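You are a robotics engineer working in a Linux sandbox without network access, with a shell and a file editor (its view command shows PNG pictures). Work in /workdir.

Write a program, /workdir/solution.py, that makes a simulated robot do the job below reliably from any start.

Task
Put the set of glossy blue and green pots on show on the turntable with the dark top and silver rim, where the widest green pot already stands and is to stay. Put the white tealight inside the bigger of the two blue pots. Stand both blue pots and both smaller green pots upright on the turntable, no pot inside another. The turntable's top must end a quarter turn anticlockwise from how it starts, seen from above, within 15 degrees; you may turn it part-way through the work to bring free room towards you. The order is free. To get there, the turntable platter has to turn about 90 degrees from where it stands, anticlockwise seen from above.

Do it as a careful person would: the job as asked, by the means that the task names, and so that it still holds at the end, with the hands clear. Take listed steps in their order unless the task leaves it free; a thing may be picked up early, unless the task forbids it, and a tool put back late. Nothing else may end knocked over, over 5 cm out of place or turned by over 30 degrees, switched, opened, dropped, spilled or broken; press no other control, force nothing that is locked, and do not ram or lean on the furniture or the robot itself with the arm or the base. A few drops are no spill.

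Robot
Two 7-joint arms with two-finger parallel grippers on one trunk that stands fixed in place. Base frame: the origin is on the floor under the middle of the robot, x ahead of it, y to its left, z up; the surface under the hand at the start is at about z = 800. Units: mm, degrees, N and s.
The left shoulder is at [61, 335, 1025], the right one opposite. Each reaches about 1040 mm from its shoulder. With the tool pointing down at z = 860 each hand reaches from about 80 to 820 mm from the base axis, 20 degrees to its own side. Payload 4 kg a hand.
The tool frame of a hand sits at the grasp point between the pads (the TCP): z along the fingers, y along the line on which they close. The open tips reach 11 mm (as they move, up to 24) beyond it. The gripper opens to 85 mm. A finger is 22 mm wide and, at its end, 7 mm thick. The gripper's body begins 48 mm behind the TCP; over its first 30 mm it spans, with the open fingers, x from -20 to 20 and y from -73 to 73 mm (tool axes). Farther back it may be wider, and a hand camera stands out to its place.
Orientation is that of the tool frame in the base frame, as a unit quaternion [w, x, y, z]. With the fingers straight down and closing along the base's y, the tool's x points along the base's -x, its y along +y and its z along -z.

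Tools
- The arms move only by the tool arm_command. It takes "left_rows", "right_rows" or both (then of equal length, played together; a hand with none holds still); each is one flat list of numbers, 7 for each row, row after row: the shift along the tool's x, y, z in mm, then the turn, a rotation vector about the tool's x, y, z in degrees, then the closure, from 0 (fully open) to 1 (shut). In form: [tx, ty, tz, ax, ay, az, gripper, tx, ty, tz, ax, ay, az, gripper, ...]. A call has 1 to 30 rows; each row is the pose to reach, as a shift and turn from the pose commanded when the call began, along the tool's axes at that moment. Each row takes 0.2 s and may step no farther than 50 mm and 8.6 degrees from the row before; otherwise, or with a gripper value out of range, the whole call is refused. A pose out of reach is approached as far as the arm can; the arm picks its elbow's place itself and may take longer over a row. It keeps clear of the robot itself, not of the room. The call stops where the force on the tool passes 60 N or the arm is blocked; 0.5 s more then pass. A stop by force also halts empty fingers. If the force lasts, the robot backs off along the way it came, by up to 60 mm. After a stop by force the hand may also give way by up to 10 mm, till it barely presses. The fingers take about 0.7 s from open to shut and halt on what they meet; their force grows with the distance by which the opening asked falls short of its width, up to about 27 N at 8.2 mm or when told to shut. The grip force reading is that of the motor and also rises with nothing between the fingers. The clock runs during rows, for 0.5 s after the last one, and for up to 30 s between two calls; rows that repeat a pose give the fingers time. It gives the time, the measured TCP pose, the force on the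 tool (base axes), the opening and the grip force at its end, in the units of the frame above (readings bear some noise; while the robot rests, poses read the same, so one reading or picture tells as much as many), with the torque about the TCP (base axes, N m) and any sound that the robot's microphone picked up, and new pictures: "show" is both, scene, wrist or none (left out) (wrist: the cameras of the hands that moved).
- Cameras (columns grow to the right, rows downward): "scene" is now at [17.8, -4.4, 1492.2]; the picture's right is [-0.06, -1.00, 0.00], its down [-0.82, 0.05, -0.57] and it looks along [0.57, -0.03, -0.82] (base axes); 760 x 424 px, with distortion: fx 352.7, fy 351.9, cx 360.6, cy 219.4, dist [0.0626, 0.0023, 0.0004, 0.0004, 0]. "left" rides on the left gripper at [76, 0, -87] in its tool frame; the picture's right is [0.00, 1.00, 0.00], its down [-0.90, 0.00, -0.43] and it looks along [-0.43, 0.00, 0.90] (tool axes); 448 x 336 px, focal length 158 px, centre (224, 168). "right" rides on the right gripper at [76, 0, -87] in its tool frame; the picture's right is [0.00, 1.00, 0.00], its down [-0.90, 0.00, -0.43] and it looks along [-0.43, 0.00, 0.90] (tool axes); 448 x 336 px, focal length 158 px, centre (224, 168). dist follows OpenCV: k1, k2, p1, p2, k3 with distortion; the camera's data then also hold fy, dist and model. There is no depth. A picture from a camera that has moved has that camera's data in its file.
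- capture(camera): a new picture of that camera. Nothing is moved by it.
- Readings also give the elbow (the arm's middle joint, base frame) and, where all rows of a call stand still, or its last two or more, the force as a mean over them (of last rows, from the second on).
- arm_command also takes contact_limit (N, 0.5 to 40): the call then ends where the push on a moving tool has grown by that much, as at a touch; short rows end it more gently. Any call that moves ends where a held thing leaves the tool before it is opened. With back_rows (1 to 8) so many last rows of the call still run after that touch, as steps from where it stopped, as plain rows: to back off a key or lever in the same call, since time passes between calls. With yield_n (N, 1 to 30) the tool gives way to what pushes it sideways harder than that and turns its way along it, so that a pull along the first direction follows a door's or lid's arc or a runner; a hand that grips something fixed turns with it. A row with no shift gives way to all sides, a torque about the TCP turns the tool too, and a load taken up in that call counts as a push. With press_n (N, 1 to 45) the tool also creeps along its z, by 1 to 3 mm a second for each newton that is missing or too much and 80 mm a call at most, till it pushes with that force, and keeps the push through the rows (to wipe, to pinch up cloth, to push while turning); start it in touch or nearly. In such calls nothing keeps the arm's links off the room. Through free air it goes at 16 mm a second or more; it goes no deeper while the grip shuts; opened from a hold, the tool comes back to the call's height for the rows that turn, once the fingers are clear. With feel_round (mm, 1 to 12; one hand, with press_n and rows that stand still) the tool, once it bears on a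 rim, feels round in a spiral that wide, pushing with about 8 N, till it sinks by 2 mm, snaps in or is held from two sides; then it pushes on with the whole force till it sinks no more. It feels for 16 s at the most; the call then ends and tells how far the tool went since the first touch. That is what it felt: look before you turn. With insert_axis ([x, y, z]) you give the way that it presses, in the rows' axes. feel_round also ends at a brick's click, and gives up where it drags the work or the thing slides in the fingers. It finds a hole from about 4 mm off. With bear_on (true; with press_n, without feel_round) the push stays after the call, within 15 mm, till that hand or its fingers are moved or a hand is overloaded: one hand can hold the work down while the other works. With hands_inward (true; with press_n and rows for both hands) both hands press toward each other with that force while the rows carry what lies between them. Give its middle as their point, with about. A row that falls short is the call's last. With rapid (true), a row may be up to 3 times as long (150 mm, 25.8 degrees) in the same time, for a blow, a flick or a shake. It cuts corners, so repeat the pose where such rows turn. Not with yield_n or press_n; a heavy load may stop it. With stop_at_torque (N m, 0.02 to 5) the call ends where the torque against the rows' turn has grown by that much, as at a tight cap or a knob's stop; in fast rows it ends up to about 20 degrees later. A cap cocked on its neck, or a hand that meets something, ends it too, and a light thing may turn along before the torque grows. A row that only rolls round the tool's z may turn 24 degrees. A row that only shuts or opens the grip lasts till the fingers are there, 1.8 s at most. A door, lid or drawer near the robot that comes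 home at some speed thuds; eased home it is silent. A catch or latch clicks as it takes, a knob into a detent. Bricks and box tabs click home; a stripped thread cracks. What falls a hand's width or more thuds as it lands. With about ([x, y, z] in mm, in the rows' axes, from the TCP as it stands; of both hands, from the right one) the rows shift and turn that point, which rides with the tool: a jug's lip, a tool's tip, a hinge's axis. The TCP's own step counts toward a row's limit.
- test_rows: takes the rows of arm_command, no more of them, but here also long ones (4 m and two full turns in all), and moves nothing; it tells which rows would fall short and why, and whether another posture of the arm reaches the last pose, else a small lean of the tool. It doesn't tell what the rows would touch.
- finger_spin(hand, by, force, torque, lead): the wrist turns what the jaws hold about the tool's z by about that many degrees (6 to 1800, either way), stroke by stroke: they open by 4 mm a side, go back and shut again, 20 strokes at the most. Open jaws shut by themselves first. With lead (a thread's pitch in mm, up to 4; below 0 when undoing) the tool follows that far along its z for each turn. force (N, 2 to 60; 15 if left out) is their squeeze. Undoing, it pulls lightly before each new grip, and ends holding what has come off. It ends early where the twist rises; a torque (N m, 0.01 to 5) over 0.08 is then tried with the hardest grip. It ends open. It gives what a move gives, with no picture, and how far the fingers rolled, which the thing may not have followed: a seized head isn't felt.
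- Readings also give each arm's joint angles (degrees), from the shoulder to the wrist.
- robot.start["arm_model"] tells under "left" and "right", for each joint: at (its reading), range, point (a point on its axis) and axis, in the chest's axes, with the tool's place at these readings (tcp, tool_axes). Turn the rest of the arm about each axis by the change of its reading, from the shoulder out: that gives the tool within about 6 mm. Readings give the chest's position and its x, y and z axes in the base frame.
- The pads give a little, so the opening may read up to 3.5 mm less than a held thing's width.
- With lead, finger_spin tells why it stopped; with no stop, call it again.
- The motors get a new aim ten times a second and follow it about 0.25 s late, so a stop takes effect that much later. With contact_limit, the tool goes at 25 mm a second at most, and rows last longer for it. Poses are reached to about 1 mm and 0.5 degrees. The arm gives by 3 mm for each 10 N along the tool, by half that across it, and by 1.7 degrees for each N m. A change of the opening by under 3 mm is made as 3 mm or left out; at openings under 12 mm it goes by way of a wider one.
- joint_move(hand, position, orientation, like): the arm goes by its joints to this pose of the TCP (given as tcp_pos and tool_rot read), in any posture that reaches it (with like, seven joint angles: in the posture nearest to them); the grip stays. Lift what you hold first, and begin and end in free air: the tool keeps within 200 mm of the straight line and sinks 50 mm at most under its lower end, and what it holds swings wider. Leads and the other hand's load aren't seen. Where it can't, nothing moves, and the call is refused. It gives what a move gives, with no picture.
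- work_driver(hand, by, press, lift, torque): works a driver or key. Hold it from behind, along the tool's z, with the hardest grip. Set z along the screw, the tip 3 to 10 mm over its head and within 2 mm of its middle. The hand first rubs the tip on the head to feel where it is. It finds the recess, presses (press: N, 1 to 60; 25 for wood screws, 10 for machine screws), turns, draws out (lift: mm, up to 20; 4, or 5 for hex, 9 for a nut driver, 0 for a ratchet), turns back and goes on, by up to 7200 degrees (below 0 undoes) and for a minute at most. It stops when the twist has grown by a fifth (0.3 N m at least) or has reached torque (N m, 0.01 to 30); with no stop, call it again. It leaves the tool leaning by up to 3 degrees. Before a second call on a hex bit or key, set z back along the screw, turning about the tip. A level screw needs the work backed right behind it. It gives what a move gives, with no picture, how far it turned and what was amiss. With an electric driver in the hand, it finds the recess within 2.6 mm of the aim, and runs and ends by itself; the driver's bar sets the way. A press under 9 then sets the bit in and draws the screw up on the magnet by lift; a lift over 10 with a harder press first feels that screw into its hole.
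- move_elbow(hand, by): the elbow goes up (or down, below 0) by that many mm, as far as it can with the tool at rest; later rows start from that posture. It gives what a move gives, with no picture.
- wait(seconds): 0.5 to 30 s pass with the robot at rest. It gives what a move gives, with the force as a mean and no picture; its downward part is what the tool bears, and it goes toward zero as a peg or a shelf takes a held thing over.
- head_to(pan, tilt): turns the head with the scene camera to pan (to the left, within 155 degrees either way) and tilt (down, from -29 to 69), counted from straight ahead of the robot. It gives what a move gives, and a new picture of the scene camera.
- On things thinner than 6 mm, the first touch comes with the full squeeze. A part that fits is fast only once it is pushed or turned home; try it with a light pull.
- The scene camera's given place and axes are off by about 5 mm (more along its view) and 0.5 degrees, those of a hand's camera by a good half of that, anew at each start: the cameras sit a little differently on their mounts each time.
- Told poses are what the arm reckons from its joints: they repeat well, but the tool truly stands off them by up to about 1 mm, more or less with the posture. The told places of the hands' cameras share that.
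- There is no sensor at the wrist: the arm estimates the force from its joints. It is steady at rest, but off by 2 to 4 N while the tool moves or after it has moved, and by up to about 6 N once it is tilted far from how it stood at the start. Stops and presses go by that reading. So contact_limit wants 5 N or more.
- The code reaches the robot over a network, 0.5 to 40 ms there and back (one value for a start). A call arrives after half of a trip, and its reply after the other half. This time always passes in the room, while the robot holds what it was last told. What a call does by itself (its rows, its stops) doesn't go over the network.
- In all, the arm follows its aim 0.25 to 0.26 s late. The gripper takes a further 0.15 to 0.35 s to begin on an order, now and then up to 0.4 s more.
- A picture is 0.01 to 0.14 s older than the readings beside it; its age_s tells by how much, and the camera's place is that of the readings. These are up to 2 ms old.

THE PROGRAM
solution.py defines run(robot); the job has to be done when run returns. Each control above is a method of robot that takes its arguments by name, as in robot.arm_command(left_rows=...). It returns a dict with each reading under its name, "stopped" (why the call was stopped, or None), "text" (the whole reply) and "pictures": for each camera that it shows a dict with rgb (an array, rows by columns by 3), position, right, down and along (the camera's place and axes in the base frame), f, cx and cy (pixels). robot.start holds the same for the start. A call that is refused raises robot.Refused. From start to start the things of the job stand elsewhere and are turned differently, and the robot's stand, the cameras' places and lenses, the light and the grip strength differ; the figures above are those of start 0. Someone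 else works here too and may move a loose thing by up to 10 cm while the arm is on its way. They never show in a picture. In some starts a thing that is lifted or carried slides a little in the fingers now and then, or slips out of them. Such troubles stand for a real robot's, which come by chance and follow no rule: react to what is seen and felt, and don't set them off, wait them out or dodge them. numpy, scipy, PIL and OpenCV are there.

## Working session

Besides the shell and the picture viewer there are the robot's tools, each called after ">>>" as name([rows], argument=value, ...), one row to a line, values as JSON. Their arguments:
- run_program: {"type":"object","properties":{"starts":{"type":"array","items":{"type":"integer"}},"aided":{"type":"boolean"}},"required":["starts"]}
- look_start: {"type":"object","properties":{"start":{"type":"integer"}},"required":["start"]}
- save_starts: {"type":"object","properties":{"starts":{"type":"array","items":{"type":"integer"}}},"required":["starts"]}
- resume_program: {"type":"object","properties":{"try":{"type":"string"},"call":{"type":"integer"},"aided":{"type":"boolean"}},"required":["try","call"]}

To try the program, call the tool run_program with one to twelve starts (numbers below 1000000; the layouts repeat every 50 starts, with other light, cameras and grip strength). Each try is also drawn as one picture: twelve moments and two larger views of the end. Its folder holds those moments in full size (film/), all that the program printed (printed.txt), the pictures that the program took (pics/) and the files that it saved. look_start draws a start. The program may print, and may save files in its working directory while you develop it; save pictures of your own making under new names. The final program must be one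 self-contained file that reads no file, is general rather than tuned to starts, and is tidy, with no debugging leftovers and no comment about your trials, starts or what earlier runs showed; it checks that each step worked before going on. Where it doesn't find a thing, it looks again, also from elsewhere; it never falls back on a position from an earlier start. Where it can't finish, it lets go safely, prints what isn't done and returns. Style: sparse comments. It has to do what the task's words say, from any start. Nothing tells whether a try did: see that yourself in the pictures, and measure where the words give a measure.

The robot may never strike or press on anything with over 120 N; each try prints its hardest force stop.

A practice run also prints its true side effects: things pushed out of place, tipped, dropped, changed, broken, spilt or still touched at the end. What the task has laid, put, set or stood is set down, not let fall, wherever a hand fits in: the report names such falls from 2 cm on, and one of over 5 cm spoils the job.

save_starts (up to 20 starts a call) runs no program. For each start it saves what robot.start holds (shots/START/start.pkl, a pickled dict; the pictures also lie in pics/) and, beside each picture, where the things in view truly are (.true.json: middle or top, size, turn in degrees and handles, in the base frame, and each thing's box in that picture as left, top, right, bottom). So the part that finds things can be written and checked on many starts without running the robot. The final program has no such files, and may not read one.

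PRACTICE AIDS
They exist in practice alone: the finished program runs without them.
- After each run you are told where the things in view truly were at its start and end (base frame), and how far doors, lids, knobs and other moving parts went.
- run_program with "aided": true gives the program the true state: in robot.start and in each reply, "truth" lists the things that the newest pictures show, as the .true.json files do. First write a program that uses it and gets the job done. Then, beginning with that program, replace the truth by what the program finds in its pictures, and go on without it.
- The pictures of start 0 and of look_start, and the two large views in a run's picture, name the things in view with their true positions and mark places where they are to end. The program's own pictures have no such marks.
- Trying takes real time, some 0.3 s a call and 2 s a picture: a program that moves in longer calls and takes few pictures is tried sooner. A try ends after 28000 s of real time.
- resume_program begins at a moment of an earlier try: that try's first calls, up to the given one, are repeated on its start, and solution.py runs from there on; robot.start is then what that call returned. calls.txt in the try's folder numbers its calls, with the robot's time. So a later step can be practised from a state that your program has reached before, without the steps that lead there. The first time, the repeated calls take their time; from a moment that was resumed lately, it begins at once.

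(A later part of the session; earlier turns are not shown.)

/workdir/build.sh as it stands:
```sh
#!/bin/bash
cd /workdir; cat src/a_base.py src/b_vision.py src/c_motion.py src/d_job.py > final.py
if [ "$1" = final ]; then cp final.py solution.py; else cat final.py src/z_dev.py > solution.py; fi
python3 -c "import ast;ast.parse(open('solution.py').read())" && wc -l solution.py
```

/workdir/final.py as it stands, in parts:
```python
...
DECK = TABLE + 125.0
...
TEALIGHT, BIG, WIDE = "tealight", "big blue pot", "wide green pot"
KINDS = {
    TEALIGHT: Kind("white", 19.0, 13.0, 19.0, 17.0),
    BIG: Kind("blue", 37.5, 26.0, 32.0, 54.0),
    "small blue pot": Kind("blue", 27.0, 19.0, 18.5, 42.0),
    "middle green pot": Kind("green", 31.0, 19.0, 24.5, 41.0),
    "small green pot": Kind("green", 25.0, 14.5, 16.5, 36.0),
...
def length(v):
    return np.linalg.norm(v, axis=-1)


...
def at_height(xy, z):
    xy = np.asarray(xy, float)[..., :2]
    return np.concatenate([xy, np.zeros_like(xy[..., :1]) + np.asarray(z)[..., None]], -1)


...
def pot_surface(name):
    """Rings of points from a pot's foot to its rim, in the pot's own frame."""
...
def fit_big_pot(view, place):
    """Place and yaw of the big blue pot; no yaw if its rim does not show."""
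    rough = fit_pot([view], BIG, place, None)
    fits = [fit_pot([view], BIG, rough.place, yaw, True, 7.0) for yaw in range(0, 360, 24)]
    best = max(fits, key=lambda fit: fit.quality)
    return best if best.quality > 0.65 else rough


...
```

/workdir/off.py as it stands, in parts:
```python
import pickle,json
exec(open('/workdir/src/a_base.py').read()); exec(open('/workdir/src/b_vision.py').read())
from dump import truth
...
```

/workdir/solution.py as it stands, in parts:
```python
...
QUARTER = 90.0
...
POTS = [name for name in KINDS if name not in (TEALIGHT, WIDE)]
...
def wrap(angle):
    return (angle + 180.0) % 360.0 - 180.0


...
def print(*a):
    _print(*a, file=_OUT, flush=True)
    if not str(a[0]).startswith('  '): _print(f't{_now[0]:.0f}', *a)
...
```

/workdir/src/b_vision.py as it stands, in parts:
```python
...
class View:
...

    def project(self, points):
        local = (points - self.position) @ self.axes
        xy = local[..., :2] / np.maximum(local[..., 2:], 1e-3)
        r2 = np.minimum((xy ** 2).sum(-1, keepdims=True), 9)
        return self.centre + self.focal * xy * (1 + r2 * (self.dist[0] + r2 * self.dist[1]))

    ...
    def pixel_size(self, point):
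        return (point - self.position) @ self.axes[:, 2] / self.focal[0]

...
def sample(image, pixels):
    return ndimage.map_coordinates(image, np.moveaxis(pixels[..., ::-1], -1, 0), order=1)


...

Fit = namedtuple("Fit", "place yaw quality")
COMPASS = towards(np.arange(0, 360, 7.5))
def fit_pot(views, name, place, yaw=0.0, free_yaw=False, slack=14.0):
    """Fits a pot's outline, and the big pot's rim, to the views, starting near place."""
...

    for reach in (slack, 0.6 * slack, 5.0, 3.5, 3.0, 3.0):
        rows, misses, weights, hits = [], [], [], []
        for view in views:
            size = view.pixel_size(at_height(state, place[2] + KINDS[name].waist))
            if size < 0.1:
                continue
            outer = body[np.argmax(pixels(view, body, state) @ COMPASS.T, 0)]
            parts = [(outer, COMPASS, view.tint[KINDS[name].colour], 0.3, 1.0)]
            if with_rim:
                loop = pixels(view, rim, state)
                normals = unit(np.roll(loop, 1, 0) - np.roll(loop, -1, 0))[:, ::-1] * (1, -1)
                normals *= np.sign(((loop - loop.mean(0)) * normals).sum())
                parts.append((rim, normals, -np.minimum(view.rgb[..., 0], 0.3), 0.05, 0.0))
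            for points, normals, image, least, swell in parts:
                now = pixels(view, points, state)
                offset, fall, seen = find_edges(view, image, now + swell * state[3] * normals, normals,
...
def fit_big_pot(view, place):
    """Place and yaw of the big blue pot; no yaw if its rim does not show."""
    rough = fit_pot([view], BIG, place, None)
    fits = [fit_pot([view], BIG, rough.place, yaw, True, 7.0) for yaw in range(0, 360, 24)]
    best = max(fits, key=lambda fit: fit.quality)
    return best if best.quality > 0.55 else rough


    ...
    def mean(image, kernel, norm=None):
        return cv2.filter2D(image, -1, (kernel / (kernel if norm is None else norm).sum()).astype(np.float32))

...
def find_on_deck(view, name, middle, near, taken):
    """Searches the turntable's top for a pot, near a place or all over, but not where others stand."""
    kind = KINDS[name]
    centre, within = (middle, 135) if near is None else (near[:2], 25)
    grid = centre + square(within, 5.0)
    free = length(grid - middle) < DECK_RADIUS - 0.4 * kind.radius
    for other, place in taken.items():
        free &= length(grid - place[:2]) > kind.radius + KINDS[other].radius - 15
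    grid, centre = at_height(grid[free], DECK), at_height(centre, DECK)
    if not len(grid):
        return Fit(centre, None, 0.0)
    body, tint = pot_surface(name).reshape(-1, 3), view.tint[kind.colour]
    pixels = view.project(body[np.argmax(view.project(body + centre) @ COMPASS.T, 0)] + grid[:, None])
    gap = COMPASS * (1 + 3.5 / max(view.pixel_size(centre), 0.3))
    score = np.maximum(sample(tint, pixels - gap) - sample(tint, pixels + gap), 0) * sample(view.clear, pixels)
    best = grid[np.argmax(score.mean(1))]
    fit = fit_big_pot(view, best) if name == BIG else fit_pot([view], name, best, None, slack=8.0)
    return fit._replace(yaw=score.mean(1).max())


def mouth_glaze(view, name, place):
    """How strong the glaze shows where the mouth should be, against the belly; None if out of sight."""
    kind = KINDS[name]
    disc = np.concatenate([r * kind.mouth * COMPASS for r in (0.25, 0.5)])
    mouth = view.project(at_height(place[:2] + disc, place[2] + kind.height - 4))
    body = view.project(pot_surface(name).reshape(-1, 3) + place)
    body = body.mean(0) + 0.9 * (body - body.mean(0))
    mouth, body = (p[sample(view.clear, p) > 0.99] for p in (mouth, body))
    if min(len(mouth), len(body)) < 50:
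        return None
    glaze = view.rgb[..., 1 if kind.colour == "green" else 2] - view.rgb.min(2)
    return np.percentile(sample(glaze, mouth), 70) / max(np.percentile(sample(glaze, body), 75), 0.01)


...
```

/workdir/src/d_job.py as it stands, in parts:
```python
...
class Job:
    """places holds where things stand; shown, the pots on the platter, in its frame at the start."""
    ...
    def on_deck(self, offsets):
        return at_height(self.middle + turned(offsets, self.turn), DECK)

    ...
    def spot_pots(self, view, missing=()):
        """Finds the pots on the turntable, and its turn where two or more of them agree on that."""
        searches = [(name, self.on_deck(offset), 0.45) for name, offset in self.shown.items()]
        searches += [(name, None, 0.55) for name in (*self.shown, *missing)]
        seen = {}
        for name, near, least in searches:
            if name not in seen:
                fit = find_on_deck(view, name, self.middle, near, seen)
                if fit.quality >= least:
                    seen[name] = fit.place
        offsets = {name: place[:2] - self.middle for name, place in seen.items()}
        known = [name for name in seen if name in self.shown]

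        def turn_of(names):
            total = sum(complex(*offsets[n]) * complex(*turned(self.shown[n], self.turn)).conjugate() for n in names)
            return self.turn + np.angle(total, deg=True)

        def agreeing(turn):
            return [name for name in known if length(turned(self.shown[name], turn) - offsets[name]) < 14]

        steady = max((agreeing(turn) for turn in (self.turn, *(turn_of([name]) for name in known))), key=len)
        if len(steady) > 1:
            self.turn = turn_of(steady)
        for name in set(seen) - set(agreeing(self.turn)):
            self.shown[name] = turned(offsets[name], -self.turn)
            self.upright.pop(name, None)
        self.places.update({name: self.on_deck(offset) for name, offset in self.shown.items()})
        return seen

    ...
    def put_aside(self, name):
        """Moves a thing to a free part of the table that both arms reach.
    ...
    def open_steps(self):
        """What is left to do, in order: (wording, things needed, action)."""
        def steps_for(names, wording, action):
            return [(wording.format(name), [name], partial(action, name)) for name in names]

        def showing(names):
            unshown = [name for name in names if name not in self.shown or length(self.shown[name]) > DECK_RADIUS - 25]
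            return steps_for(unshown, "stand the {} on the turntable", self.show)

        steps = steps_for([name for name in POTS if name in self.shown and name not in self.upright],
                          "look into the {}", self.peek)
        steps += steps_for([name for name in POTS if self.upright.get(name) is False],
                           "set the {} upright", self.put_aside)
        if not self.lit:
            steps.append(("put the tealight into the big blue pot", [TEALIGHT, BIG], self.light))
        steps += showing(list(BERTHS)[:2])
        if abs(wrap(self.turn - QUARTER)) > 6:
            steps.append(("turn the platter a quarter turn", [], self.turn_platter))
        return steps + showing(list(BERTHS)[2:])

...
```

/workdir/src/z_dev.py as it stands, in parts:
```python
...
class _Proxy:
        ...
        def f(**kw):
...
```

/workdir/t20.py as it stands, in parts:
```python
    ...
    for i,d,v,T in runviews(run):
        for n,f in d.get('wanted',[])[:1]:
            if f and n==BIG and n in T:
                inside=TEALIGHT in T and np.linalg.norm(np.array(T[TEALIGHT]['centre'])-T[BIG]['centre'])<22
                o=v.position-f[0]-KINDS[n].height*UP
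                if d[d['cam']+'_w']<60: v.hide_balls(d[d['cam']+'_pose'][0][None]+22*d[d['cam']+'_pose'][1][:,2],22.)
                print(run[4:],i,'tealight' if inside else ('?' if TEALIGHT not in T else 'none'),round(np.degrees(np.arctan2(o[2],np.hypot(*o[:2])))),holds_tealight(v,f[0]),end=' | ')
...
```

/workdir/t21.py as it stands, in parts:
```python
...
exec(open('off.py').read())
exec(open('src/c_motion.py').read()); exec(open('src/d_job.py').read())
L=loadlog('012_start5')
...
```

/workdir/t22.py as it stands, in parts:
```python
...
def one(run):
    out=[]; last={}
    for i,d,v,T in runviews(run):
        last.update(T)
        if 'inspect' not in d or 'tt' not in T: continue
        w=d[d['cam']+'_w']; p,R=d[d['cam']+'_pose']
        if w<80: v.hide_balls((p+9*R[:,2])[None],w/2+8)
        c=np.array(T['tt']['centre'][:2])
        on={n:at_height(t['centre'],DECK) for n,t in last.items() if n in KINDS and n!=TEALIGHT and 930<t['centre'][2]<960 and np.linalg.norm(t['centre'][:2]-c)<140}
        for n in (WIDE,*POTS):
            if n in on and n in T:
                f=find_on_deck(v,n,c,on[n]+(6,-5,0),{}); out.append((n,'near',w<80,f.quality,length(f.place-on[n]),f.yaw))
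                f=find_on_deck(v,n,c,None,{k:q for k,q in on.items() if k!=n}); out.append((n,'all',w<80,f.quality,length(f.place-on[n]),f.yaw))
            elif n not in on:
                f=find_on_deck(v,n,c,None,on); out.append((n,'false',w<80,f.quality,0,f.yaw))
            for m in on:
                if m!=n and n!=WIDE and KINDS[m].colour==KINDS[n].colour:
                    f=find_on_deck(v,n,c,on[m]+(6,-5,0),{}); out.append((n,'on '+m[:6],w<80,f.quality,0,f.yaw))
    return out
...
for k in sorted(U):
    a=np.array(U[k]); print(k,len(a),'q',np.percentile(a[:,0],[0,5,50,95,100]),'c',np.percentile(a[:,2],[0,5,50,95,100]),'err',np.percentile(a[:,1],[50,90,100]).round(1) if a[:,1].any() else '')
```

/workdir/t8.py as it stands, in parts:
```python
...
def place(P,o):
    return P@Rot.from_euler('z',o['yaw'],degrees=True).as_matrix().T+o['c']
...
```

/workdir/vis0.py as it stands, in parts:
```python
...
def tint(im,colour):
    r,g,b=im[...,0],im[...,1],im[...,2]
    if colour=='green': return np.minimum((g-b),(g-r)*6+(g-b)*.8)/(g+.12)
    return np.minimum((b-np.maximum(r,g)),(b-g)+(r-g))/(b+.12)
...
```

View /workdir/v/s.png

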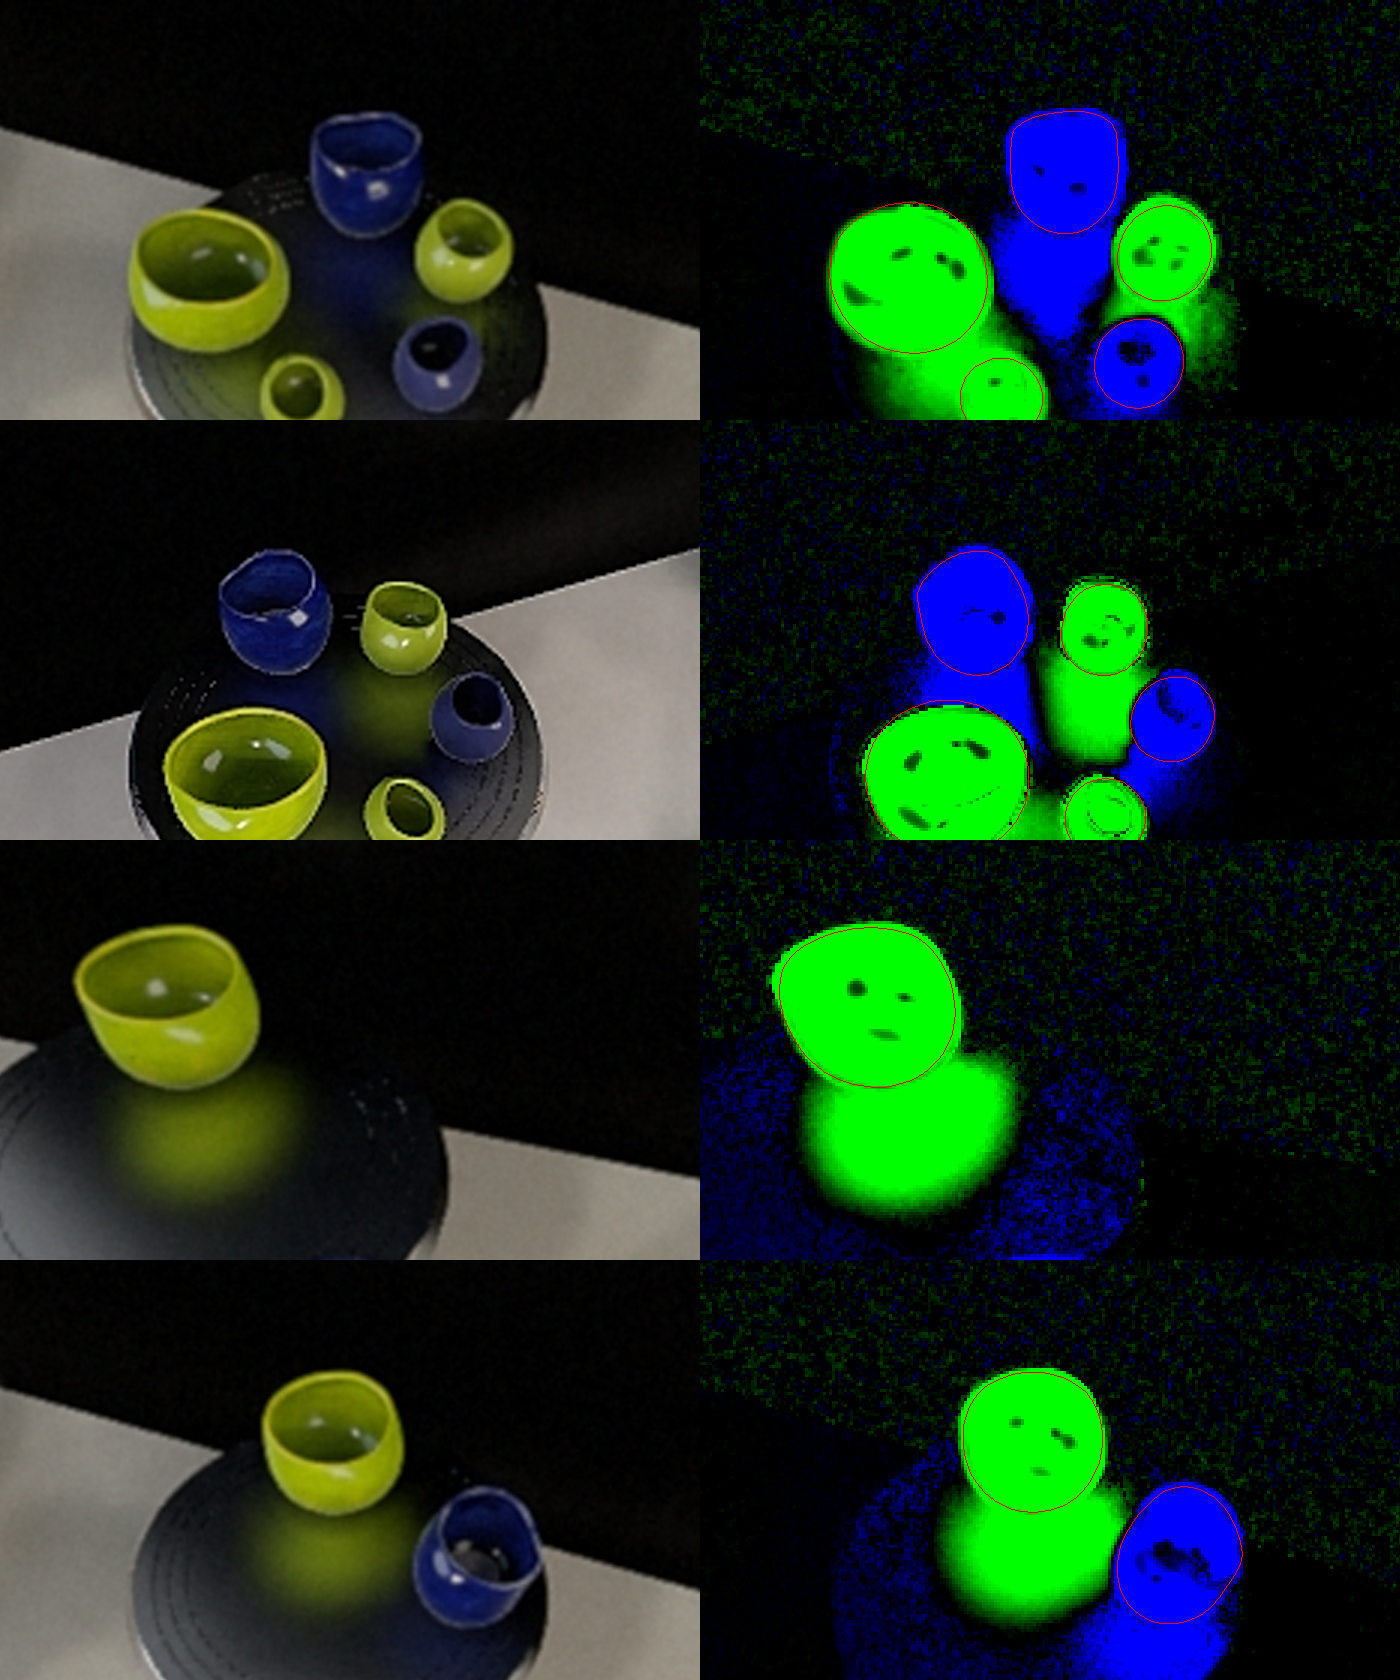

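```bash
cd /workdir; python3 - <<'EOF'
b=open('src/b_vision.py').read()
b=b.replace('''        }

    def project''','''        }
        # On the glossy turntable a pot differs from its mirror image only by the strength of its colour.
        self.chroma = {"green": np.clip((g - b) / 0.6, 0, 1.5), "blue": np.clip((b - g) / 0.2, 0, 1.5) * 0.5 + b}

    def project''')
b=b.replace("parts = [(outer, COMPASS, view.tint[KINDS[name].colour], 0.3, 1.0)]","parts = [(outer, COMPASS, (view.chroma if place[2] == DECK else view.tint)[KINDS[name].colour], LEAST, 1.0)]")
b=b.replace("body, tint = pot_surface(name).reshape(-1, 3), view.tint[kind.colour]","body, tint = pot_surface(name).reshape(-1, 3), view.chroma[kind.colour]")
b=b.replace("Fit = namedtuple","LEAST=0.2\nFit = namedtuple")
open('src/b_vision.py','w').write(b)
EOF
python3 t22.py "011 012 015" | sed 's/ pot//; s/np.float64//g' | grep -v "'all', True"
```

```text
('big blue', 'all', False) 79 q [0.69 0.78 0.85 0.92 0.94] c [0.59 0.67 0.83 0.92 0.99] err [1.9 3.1 4.8]
('big blue', 'false', False) 12 q [0.15 0.15 0.16 0.18 0.2 ] c [0.15 0.15 0.17 0.19 0.19] err 
('big blue', 'false', True) 4 q [0.14 0.14 0.23 0.31 0.32] c [0.22 0.22 0.24 0.25 0.25] err 
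('big blue', 'near', False) 79 q [0.69 0.78 0.85 0.92 0.94] c [0.56 0.64 0.82 0.93 1.02] err [1.9 3.  4.8]
('big blue', 'near', True) 12 q [0.79 0.81 0.88 0.99 0.99] c [0.07 0.07 0.57 0.91 0.91] err [1.9 3.  3.3]
('big blue', 'on small ', False) 45 q [0.14 0.23 0.28 0.37 0.37] c [0.19 0.21 0.25 0.3  0.31] err 
('big blue', 'on small ', True) 4 q [0.26 0.26 0.28 0.37 0.38] c [0.23 0.23 0.28 0.31 0.31] err 
('middle green', 'all', False) 68 q [0.89 0.9  0.96 0.98 0.99] c [0.64 0.7  0.84 0.91 0.96] err [2.8 4.3 7.8]
('middle green', 'false', False) 23 q [0.   0.   0.   0.16 0.18] c [0.19 0.19 0.21 0.23 0.24] err 
('middle green', 'false', True) 8 q [0.   0.   0.02 0.28 0.4 ] c [0.18 0.18 0.24 0.39 0.44] err 
('middle green', 'near', False) 68 q [0.89 0.9  0.96 0.98 0.99] c [0.65 0.71 0.86 0.91 0.95] err [2.8 4.3 7.8]
('middle green', 'near', True) 8 q [0.85 0.87 0.92 0.98 0.98] c [0.79 0.8  0.87 0.98 1.  ] err [2.7 4.4 5.8]
('middle green', 'on small ', False) 33 q [0.35 0.35 0.41 0.58 0.58] c [0.35 0.36 0.42 0.49 0.51] err 
('middle green', 'on wide g', False) 91 q [0.28 0.31 0.34 0.46 0.47] c [0.42 0.43 0.48 0.55 0.56] err 
('middle green', 'on wide g', True) 16 q [0.28 0.3  0.35 0.77 0.88] c [0.21 0.3  0.43 0.52 0.54] err 
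('small blue', 'all', False) 45 q [0.75 0.78 0.88 0.97 0.98] c [0.48 0.5  0.61 0.83 0.97] err [1.3 2.6 3.3]
('small blue', 'false', False) 46 q [0.15 0.17 0.2  0.43 0.54] c [0.15 0.17 0.22 0.29 0.37] err 
('small blue', 'false', True) 12 q [0.14 0.14 0.18 0.34 0.37] c [0.18 0.18 0.22 0.32 0.34] err 
('small blue', 'near', False) 45 q [0.74 0.78 0.88 0.97 0.98] c [0.49 0.5  0.65 0.82 0.98] err [1.3 2.7 3.3]
('small blue', 'near', True) 4 q [0.88 0.89 0.9  0.91 0.91] c [0.66 0.66 0.7  0.82 0.84] err [1.2 1.9 2.1]
('small blue', 'on big bl', False) 79 q [0.27 0.32 0.4  0.51 0.66] c [0.31 0.38 0.45 0.51 0.54] err 
('small blue', 'on big bl', True) 12 q [0.28 0.34 0.42 0.85 0.87] c [0.09 0.11 0.42 0.53 0.57] err 
('small green', 'all', False) 33 q [0.72 0.76 0.91 0.97 0.98] c [0.58 0.62 0.68 0.83 0.87] err [1.  3.  3.4]
('small green', 'false', False) 58 q [0.   0.   0.31 0.36 0.38] c [0.17 0.22 0.29 0.46 0.49] err 
('small green', 'false', True) 16 q [0.   0.   0.21 0.45 0.46] c [0.16 0.16 0.31 0.53 0.54] err 
('small green', 'near', False) 33 q [0.72 0.77 0.91 0.97 0.98] c [0.59 0.64 0.72 0.87 0.89] err [1.  3.  3.4]
('small green', 'on middle', False) 68 q [0.44 0.45 0.49 0.55 0.56] c [0.4  0.4  0.48 0.52 0.54] err 
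('small green', 'on middle', True) 8 q [0.39 0.39 0.43 0.51 0.53] c [0.43 0.44 0.49 0.57 0.58] err 
('small green', 'on wide g', False) 91 q [0.27 0.28 0.31 0.36 0.38] c [0.39 0.4  0.44 0.5  0.53] err 
('small green', 'on wide g', True) 16 q [0.25 0.26 0.31 0.66 0.83] c [0.22 0.29 0.43 0.54 0.65] err 
('wide green', 'all', False) 91 q [0.79 0.8  0.85 0.94 0.95] c [0.83 0.87 1.01 1.19 1.23] err [2.2 3.5 5.1]
('wide green', 'near', False) 91 q [0.79 0.8  0.85 0.94 0.95] c [0.83 0.87 1.01 1.19 1.26] err [2.1 3.5 5.1]
('wide green', 'near', True) 16 q [0.   0.59 0.88 0.98 0.99] c [0.14 0.29 0.6  1.03 1.12] err [2.7 3.5 5.1]
```

```bash
cd /workdir; python3 - <<'EOF'
b=open('src/b_vision.py').read()
b=b.replace('''self.chroma = {"green": np.clip((g - b) / 0.6, 0, 1.5), "blue": np.clip((b - g) / 0.2, 0, 1.5) * 0.5 + b}''','''self.chroma = {"green": np.clip(2.5 * (g - b), 0, 2.25), "blue": np.clip(3.75 * (b - g), 0, 1.1) + 1.5 * b}''')
b=b.replace("LEAST=0.2\n","")
b=b.replace('''            parts = [(outer, COMPASS, (view.chroma if place[2] == DECK else view.tint)[KINDS[name].colour], LEAST, 1.0)]
''','''            colours = view.chroma if place[2] == DECK else view.tint
            parts = [(outer, COMPASS, colours[KINDS[name].colour], 0.3, 1.0)]
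''')
old=b[b.index("    body, tint = pot_surface(name).reshape(-1, 3), view.chroma"):b.index("def mouth_glaze")]
new='''    body, image = pot_surface(name).reshape(-1, 3), view.chroma[kind.colour]
    pixels = view.project(body[np.argmax(view.project(body + centre) @ COMPASS.T, 0)] + grid[:, None])
    gap, clear = COMPASS * (1 + 3.5 / max(view.pixel_size(centre), 0.3)), sample(view.clear, pixels)
    best = np.argmax((np.maximum(sample(image, pixels - gap) - sample(image, pixels + gap), 0) * clear).mean(1))
    fit = fit_big_pot(view, grid[best]) if name == BIG else fit_pot([view], name, grid[best], None, slack=8.0)
    return fit._replace(quality=fit.quality * min(clear[best].mean() / 0.55, 1))


'''
b=b.replace(old,new).replace("return best if best.quality > 0.55 else rough","return best if best.quality > 0.65 else rough")
open('src/b_vision.py','w').write(b)
t=open('t22.py').read().replace(",f.yaw)",",0)").replace("'c',np.percentile(a[:,2],[0,5,50,95,100]),","")
t=t.replace("        if 'inspect' not in d","""        for n,f in d.get('wanted',[])[:1]:
            if f and n in T and f[0][2]==DECK:
                tp=at_height(T[n]['centre'],DECK); f=fit_big_pot(v,tp+(4,-3,0)) if n==BIG else fit_pot([v],n,tp+(4,-3,0),None)
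                out.append((n,'close',False,f.quality,length(f.place-tp),0))
        if 'inspect' not in d""")
open('t22.py','w').write(t)
d=open('src/d_job.py').read()
d=d.replace("self.on_deck(offset), 0.45)","self.on_deck(offset), 0.58)").replace("(name, None, 0.55)","(name, None, 0.65)")
open('src/d_job.py','w').write(d)
EOF
python3 t22.py "011 012 015" | sed 's/ pot//; s/np.float64//g' | grep  "True\|close"
```

```text
('big blue', 'all', True) 12 q [0.16 0.18 0.83 0.94 0.95] err [  2.  195.6 200.3]
('big blue', 'close', False) 11 q [0.74 0.77 0.83 0.96 0.96] err [1.4 1.8 1.8]
('big blue', 'false', True) 4 q [0.14 0.14 0.23 0.31 0.32] err 
('big blue', 'near', True) 12 q [0.46 0.48 0.83 0.92 0.94] err [1.9 3.  3.3]
('big blue', 'on small ', True) 4 q [0.26 0.26 0.28 0.37 0.38] err 
('middle green', 'all', True) 8 q [0.85 0.87 0.92 0.98 0.98] err [2.7 4.4 5.8]
('middle green', 'close', False) 11 q [0.92 0.93 0.96 0.97 0.98] err [0.9 1.3 1.4]
('middle green', 'false', True) 8 q [0.   0.   0.02 0.28 0.4 ] err 
('middle green', 'near', True) 8 q [0.85 0.87 0.92 0.98 0.98] err [2.7 4.4 5.8]
('middle green', 'on wide g', True) 16 q [0.28 0.3  0.35 0.56 0.56] err 
('small blue', 'all', True) 4 q [0.88 0.89 0.9  0.91 0.91] err [1.2 2.  2.2]
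('small blue', 'close', False) 11 q [0.59 0.59 0.83 0.9  0.9 ] err [2.  4.1 4.1]
('small blue', 'false', True) 12 q [0.14 0.14 0.18 0.34 0.36] err 
('small blue', 'near', True) 4 q [0.88 0.89 0.9  0.91 0.91] err [1.2 1.9 2.1]
('small blue', 'on big bl', True) 12 q [0.27 0.32 0.41 0.51 0.54] err 
('small green', 'close', False) 11 q [0.81 0.83 0.91 0.98 0.99] err [0.9 1.6 1.7]
('small green', 'false', True) 16 q [0.   0.   0.21 0.45 0.46] err 
('small green', 'on middle', True) 8 q [0.39 0.39 0.43 0.51 0.53] err 
('small green', 'on wide g', True) 16 q [0.25 0.26 0.31 0.47 0.52] err 
('wide green', 'all', True) 16 q [0.   0.39 0.82 0.9  0.92] err [ 2.7  3.5 70.1]
('wide green', 'near', True) 16 q [0.   0.45 0.82 0.9  0.92] err [2.7 3.5 5.1]
```

```bash
cd /workdir; cp src/b_vision.py /tmp/b0.py; for e in 'np.clip(3.75 * (b - g), 0, 1.1) + b * self.tint["blue"] * 2' 'self.tint["blue"] * (0.5 + 2 * b)' 'np.clip(5 * (b - g), 0, 2) + 0.5 * b' 'self.tint["blue"] * (0.3 + 3 * np.minimum(b, 0.5))'; do python3 - "$e" <<'EOF'
import sys
b=open('/tmp/b0.py').read()
open('/workdir/src/b_vision.py','w').write(b.replace('np.clip(3.75 * (b - g), 0, 1.1) + 1.5 * b',sys.argv[1]))
EOF
echo "$e"; python3 t22.py "011 012 015" | sed 's/ pot//; s/np.float64//g' | grep  "blue'" | grep -v True | grep -v "'all'"; done
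```

```text
np.clip(3.75 * (b - g), 0, 1.1) + b * self.tint["blue"] * 2
('big blue', 'close', False) 11 q [0.9  0.9  0.93 0.96 0.96] err [1.5 1.7 1.9]
('big blue', 'false', False) 12 q [0.1  0.11 0.2  0.24 0.25] err 
('big blue', 'near', False) 79 q [0.69 0.78 0.84 0.92 0.94] err [1.8 2.9 4.8]
('big blue', 'on small ', False) 45 q [0.16 0.22 0.28 0.35 0.39] err 
('small blue', 'close', False) 11 q [0.72 0.73 0.83 0.9  0.9 ] err [1.1 2.9 3.1]
('small blue', 'false', False) 46 q [0.17 0.17 0.31 0.44 0.51] err 
('small blue', 'near', False) 45 q [0.76 0.8  0.87 0.96 0.97] err [1.3 2.8 3.9]
('small blue', 'on big bl', False) 79 q [0.29 0.32 0.41 0.48 0.57] err 
self.tint["blue"] * (0.5 + 2 * b)
('big blue', 'close', False) 11 q [0.91 0.91 0.94 0.95 0.95] err [1.5 1.7 1.8]
('big blue', 'false', False) 12 q [0.02 0.04 0.12 0.21 0.23] err 
('big blue', 'near', False) 79 q [0.67 0.75 0.82 0.9  0.93] err [1.6 2.6 5. ]
('big blue', 'on small ', False) 45 q [0.19 0.22 0.3  0.37 0.41] err 
('small blue', 'close', False) 11 q [0.72 0.73 0.83 0.89 0.9 ] err [1.1 2.4 3. ]
('small blue', 'false', False) 46 q [0.02 0.05 0.32 0.46 0.5 ] err 
('small blue', 'near', False) 45 q [0.74 0.78 0.87 0.96 0.96] err [1.3 3.1 3.9]
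('small blue', 'on big bl', False) 79 q [0.27 0.3  0.36 0.49 0.58] err 
np.clip(5 * (b - g), 0, 2) + 0.5 * b
('big blue', 'close', False) 11 q [0.78 0.78 0.9  0.96 0.96] err [1.4 1.7 1.7]
('big blue', 'false', False) 12 q [0.07 0.1  0.16 0.19 0.2 ] err 
('big blue', 'near', False) 79 q [0.65 0.75 0.81 0.9  0.92] err [1.8 3.5 4.6]
('big blue', 'on small ', False) 45 q [0.16 0.22 0.28 0.35 0.37] err 
('small blue', 'close', False) 11 q [0.69 0.71 0.83 0.91 0.91] err [1.1 3.2 3.4]
('small blue', 'false', False) 46 q [0.09 0.15 0.22 0.43 0.45] err 
('small blue', 'near', False) 45 q [0.66 0.76 0.88 0.97 0.98] err [1.4 3.  4. ]
('small blue', 'on big bl', False) 79 q [0.32 0.36 0.41 0.48 0.52] err 
self.tint["blue"] * (0.3 + 3 * np.minimum(b, 0.5))
('big blue', 'close', False) 11 q [0.91 0.91 0.93 0.95 0.95] err [1.5 1.7 1.8]
('big blue', 'false', False) 12 q [0.   0.   0.02 0.15 0.18] err 
('big blue', 'near', False) 79 q [0.68 0.78 0.84 0.9  0.94] err [1.6 2.7 5.3]
('big blue', 'on small ', False) 45 q [0.17 0.2  0.29 0.37 0.4 ] err 
('small blue', 'close', False) 11 q [0.73 0.74 0.83 0.88 0.88] err [1.2 2.9 3.1]
('small blue', 'false', False) 46 q [0.   0.01 0.34 0.46 0.51] err 
('small blue', 'near', False) 45 q [0.75 0.79 0.88 0.95 0.96] err [1.3 3.  3.8]
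('small blue', 'on big bl', False) 79 q [0.3  0.32 0.39 0.44 0.48] err 
```

```bash
cd /workdir; python3 - <<'EOF'
b=open('src/b_vision.py').read()
i=b.index("        self.chroma = "); j=b.index("\n",i)
b=b[:i]+'''        self.chroma = {"green": np.clip(2.5 * (g - b), 0, 2.25),
                       "blue": self.tint["blue"] * (0.3 + 3 * np.minimum(b, 0.5))}'''+b[j:]
open('src/b_vision.py','w').write(b)
d=open('src/d_job.py').read()
d=d.replace("abs(wrap(self.turn - QUARTER)) > 6","abs(wrap(self.turn - QUARTER)) > 7")
open('src/d_job.py','w').write(d)
EOF
cat > src/y_tip.py <<'EOF'

# ---- practice hook: overturn pots first
_todo = list(POTS); _steps = Job.open_steps
def _tip(job, name):
    _todo.remove(name); ex = job.examine; job.examine = lambda *a: False; job.upright[name] = False
    print('tipping on purpose', name)
    try: job.put_aside(name)
    finally: del job.examine; job.upright.pop(name, None)
def _open(job):
    for name in _todo:
        if name in job.places and name not in job.shown and (name != BIG or job.lit): return [('tip ' + name, [name], partial(_tip, job, name))]
    return _steps(job)
Job.open_steps = _open
EOF
./build.sh; cat src/y_tip.py >> solution.py
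```

```text
1552 solution.py
```

>>> run_program(starts=[8,9,10], aided=true)

```text
start 8: the program ran to its end; ended at 539 s after 275 calls; force stops 0; side effects: none; picture: runs/016_start8/film.png
truly, at the start (base frame, mm): tealight middle [408.0, -528.0, 808.0], turned 146.0 degrees; large round pot middle [293.0, -494.0, 827.0], turned -105.0 degrees; top of the turntable top [830.0, -50.0, 925.0], turned -90.0 degrees; small round pot middle [267.0, -73.0, 821.0], turned 47.0 degrees; small round pot middle [247.0, 96.0, 821.0], turned -8.0 degrees; turntable platter middle [830.0, -50.0, 919.0], turned to -0.0 degrees (shut 0.0, open 90.0); slant-mouthed pot middle [441.0, -161.0, 818.0], turned -120.0 degrees; rolling pin middle [485.0, -390.0, 828.0], turned -90.0 degrees; wooden rib middle [530.0, -1.0, 803.0], turned -20.0 degrees; drill direction selector middle [568.0, 354.0, 932.0], slid to 4.0 (shut -4.0, open 4.0); cut-out clay disc middle [580.0, -380.0, 809.0], turned -90.0 degrees; cut-out clay disc middle [600.0, -360.0, 809.0], turned -90.0 degrees
truly, at the end (base frame, mm): tealight middle [916.0, -44.0, 938.0], turned -143.0 degrees; large round pot middle [914.0, -44.0, 952.0], turned 50.0 degrees; top of the turntable top [830.0, -50.0, 925.0], turned 0.0 degrees; small round pot middle [869.0, -125.0, 946.0], turned 122.0 degrees; small round pot middle [787.0, -123.0, 946.0], turned 101.0 degrees; turntable platter middle [830.0, -50.0, 919.0], turned to 89.7 degrees (shut 0.0, open 90.0); slant-mouthed pot middle [744.0, -53.0, 943.0], turned 4.0 degrees; bisque test tile middle [470.0, -670.0, 804.0], turned -90.0 degrees; liner brush middle [333.0, -810.0, 805.0], turned -89.0 degrees; bisque test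 tile middle [470.0, -770.0, 804.0], turned -90.0 degrees; stirring stick middle [250.0, -810.0, 802.0], turned -92.0 degrees; mop brush middle [300.0, -810.0, 805.0], turned -92.0 degrees; round brush middle [366.0, -810.0, 805.0], turned -86.0 degrees; drill direction selector middle [568.0, 354.0, 932.0], slid to 4.0 (shut -4.0, open 4.0); water spray bottle trigger middle [429.0, -1001.0, 980.0], turned to -0.0 degrees (shut 0.0, open 20.0); rolling pin middle [485.0, -390.0, 828.0], turned -90.0 degrees
truly, parts that move: turntable platter turns from 0 (shut) to 90 (open) degrees: -0 at the start, -0.1 to 91.1 on the way, 89.7 at the end; drill direction selector slides from -4 (shut) to 4 (open) mm: 4 at the start, 4 to 4 on the way, 4 at the end; wheel speed dial turns from 0 (shut) to 240 (open) degrees: 0 at the start, 0 to 0 on the way, 0 at the end; wheel head turns from 0 (shut) to 90 (open) degrees: -0 at the start, -0 to -0 on the way, -0 at the end; drill clutch ring turns from 0 (shut) to 320 (open) degrees: 320.4 at the start, 320.4 to 320.4 on the way, 320.4 at the end; drill trigger slides from 0 (shut) to 8 (open) mm: -0 at the start, -0 to -0 on the way, -0 at the end; wheel direction switch slides from 0 (shut) to 12 (open) mm: -0 at the start, -0 to -0 on the way, -0 at the end; wheel power switch slides from 0 (shut) to 12 (open) mm: -0 at the start, -0 to -0 on the way, -0 at the end
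t16 tipping on purpose small blue pot
t68 tipping on purpose middle green pot
t113 tipping on purpose small green pot
t205 tipping on purpose big blue pot
t437 Looking again: the small green pot is not as it was.
t539 Done; the platter has turned 91 degrees.

start 9: the program ran to its end; ended at 582 s after 318 calls; force stops 0; side effects: none; picture: runs/016_start9/film.png
truly, at the start (base frame, mm): tealight middle [282.0, -505.0, 808.0], turned 147.0 degrees; large round pot middle [237.0, -311.0, 827.0], turned -158.0 degrees; top of the turntable top [830.0, 0.0, 925.0], turned -90.0 degrees; small round pot middle [394.0, 154.0, 821.0], turned -137.0 degrees; small round pot middle [270.0, 279.0, 821.0], turned 22.0 degrees; turntable platter middle [830.0, 0.0, 919.0], turned to -0.0 degrees (shut 0.0, open 90.0); slant-mouthed pot middle [314.0, -205.0, 818.0], turned 24.0 degrees; rolling pin middle [485.0, -340.0, 828.0], turned -90.0 degrees; cut-out clay disc middle [580.0, -330.0, 809.0], turned -90.0 degrees; scrap dish middle [600.0, -330.0, 818.0], turned -90.0 degrees; cut-out clay disc middle [600.0, -310.0, 809.0], turned -90.0 degrees; cut-out clay disc middle [600.0, -350.0, 809.0], turned -90.0 degrees; cut-out clay disc middle [620.0, -330.0, 809.0], turned -90.0 degrees; bisque test tile middle [470.0, -620.0, 804.0], turned -90.0 degrees; wooden rib middle [591.0, 222.0, 803.0], turned -20.0 degrees
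truly, at the end (base frame, mm): tealight middle [919.0, 4.0, 938.0], turned -121.0 degrees; large round pot middle [917.0, 4.0, 952.0], turned -125.0 degrees; top of the turntable top [830.0, 0.0, 925.0], turned 2.0 degrees; small round pot middle [871.0, -74.0, 946.0], turned -76.0 degrees; small round pot middle [788.0, -79.0, 946.0], turned 3.0 degrees; turntable platter middle [830.0, 0.0, 919.0], turned to 91.5 degrees (shut 0.0, open 90.0); slant-mouthed pot middle [746.0, -3.0, 943.0], turned -10.0 degrees; wheel speed dial middle [470.0, 622.0, 854.0], turned to 0.0 degrees (shut 0.0, open 240.0); water bowl middle [320.0, 680.0, 831.0], turned -90.0 degrees; wheel direction switch middle [471.0, 788.0, 850.0], slid to -0.0 (shut 0.0, open 12.0); bisque test tile middle [470.0, -620.0, 804.0], turned -90.0 degrees; liner brush middle [333.0, -760.0, 805.0], turned -89.0 degrees; water spray bottle trigger middle [429.0, -951.0, 980.0], turned to -0.0 degrees (shut 0.0, open 20.0); mop brush middle [300.0, -760.0, 805.0], turned -92.0 degrees; round brush middle [366.0, -760.0, 805.0], turned -86.0 degrees; stirring stick middle [250.0, -760.0, 802.0], turned -92.0 degrees
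truly, parts that move: turntable platter turns from 0 (shut) to 90 (open) degrees: -0 at the start, -0 to 92 on the way, 91.5 at the end; wheel speed dial turns from 0 (shut) to 240 (open) degrees: 0 at the start, 0 to 0 on the way, 0 at the end; wheel direction switch slides from 0 (shut) to 12 (open) mm: -0 at the start, -0 to -0 on the way, -0 at the end; drill direction selector slides from -4 (shut) to 4 (open) mm: 4 at the start, 4 to 4 on the way, 4 at the end; water spray bottle trigger turns from 0 (shut) to 20 (open) degrees: -0 at the start, -0 to -0 on the way, -0 at the end; drill clutch ring turns from 0 (shut) to 320 (open) degrees: 320.4 at the start, 320.4 to 320.4 on the way, 320.4 at the end; drill chuck with its bit turns from 0 (shut) to 90 (open) degrees: 0 at the start, 0 to 0 on the way, 0 at the end; wheel head turns from 0 (shut) to 90 (open) degrees: -0 at the start, -0 to -0 on the way, -0 at the end
t15 tipping on purpose small blue pot
t67 tipping on purpose middle green pot
t82 Looking again: the middle green pot has been moved.
t86 tipping on purpose small green pot
t184 Looking again: the tealight could not be lined up.
t232 tipping on purpose big blue pot
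t266 Looking again: something is in the way of the big blue pot.
t318 Looking again: the big blue pot is not as it was.
t324 Looking again: the tealight was not found.
t582 Done; the platter has turned 92 degrees.

start 10: the program ran to its end; ended at 678 s after 377 calls; force stops 0; side effects: pot green medium tipped; tealight broken; picture: runs/016_start10/film.png
truly, at the start (base frame, mm): tealight middle [364.0, -546.0, 808.0], turned 11.0 degrees; large round pot middle [332.0, -349.0, 827.0], turned 170.0 degrees; top of the turntable top [880.0, 0.0, 925.0], turned -90.0 degrees; small round pot middle [335.0, -48.0, 821.0], turned 27.0 degrees; small round pot middle [492.0, -47.0, 821.0], turned 171.0 degrees; turntable platter middle [880.0, 0.0, 919.0], turned to -0.0 degrees (shut 0.0, open 90.0); slant-mouthed pot middle [315.0, -246.0, 818.0], turned 169.0 degrees; rolling pin middle [535.0, -340.0, 828.0], turned -90.0 degrees; wooden rib middle [580.0, 55.0, 803.0], turned -20.0 degrees; cut-out clay disc middle [630.0, -330.0, 809.0], turned -90.0 degrees; cut-out clay disc middle [650.0, -310.0, 809.0], turned -90.0 degrees; scrap dish middle [650.0, -330.0, 818.0], turned -90.0 degrees
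truly, at the end (base frame, mm): large round pot middle [966.0, 4.0, 952.0], turned -59.0 degrees; top of the turntable top [880.0, 0.0, 925.0], turned -2.0 degrees; small round pot middle [470.0, -66.0, 831.0], turned 64.0 degrees; small round pot middle [834.0, -71.0, 946.0], turned -87.0 degrees; turntable platter middle [880.0, 0.0, 919.0], turned to 88.1 degrees (shut 0.0, open 90.0); slant-mouthed pot middle [792.0, 1.0, 943.0], turned 169.0 degrees; stirring stick middle [300.0, -760.0, 802.0], turned -92.0 degrees; liner brush middle [383.0, -760.0, 805.0], turned -89.0 degrees; mop brush middle [350.0, -760.0, 805.0], turned -92.0 degrees; round brush middle [416.0, -760.0, 805.0], turned -86.0 degrees; bisque test tile middle [520.0, -620.0, 804.0], turned -90.0 degrees; water spray bottle trigger middle [479.0, -951.0, 980.0], turned to -0.0 degrees (shut 0.0, open 20.0); bisque test tile middle [520.0, -720.0, 804.0], turned -90.0 degrees; drill direction selector middle [618.0, 404.0, 932.0], slid to 4.0 (shut -4.0, open 4.0); drill clutch ring middle [663.0, 408.0, 958.0], turned to 320.4 degrees (shut 0.0, open 320.0)
truly, parts that move: turntable platter turns from 0 (shut) to 90 (open) degrees: -0 at the start, -0.4 to 88.5 on the way, 88.1 at the end; wheel speed dial turns from 0 (shut) to 240 (open) degrees: 0 at the start, 0 to 0 on the way, 0 at the end; drill direction selector slides from -4 (shut) to 4 (open) mm: 4 at the start, 4 to 4 on the way, 4 at the end; drill clutch ring turns from 0 (shut) to 320 (open) degrees: 320.4 at the start, 320.4 to 320.4 on the way, 320.4 at the end; water spray bottle trigger turns from 0 (shut) to 20 (open) degrees: -0 at the start, -0 to -0 on the way, -0 at the end; wheel direction switch slides from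 0 (shut) to 12 (open) mm: -0 at the start, -0 to -0 on the way, -0 at the end; drill chuck with its bit turns from 0 (shut) to 90 (open) degrees: 0 at the start, 0 to 0 on the way, 0 at the end; drill trigger slides from 0 (shut) to 8 (open) mm: -0 at the start, -0 to -0 on the way, -0 at the end
t14 tipping on purpose small blue pot
t66 tipping on purpose middle green pot
t109 tipping on purpose small green pot
t189 tipping on purpose big blue pot
t283 Looking again: the middle green pot is not where it was.
t308 Looking again: the middle green pot is not where it was.
t336 Looking again: the middle green pot is not where it was.
t364 Looking again: the middle green pot is not where it was.
t390 Looking again: the middle green pot is not where it was.
t416 Looking again: the middle green pot is not where it was.
t441 Looking again: the middle green pot is not where it was.
t467 Looking again: the middle green pot is not where it was.
t574 Looking again: the small green pot is not as it was.
t678 Not done: stand the middle green pot on the turntable.
```

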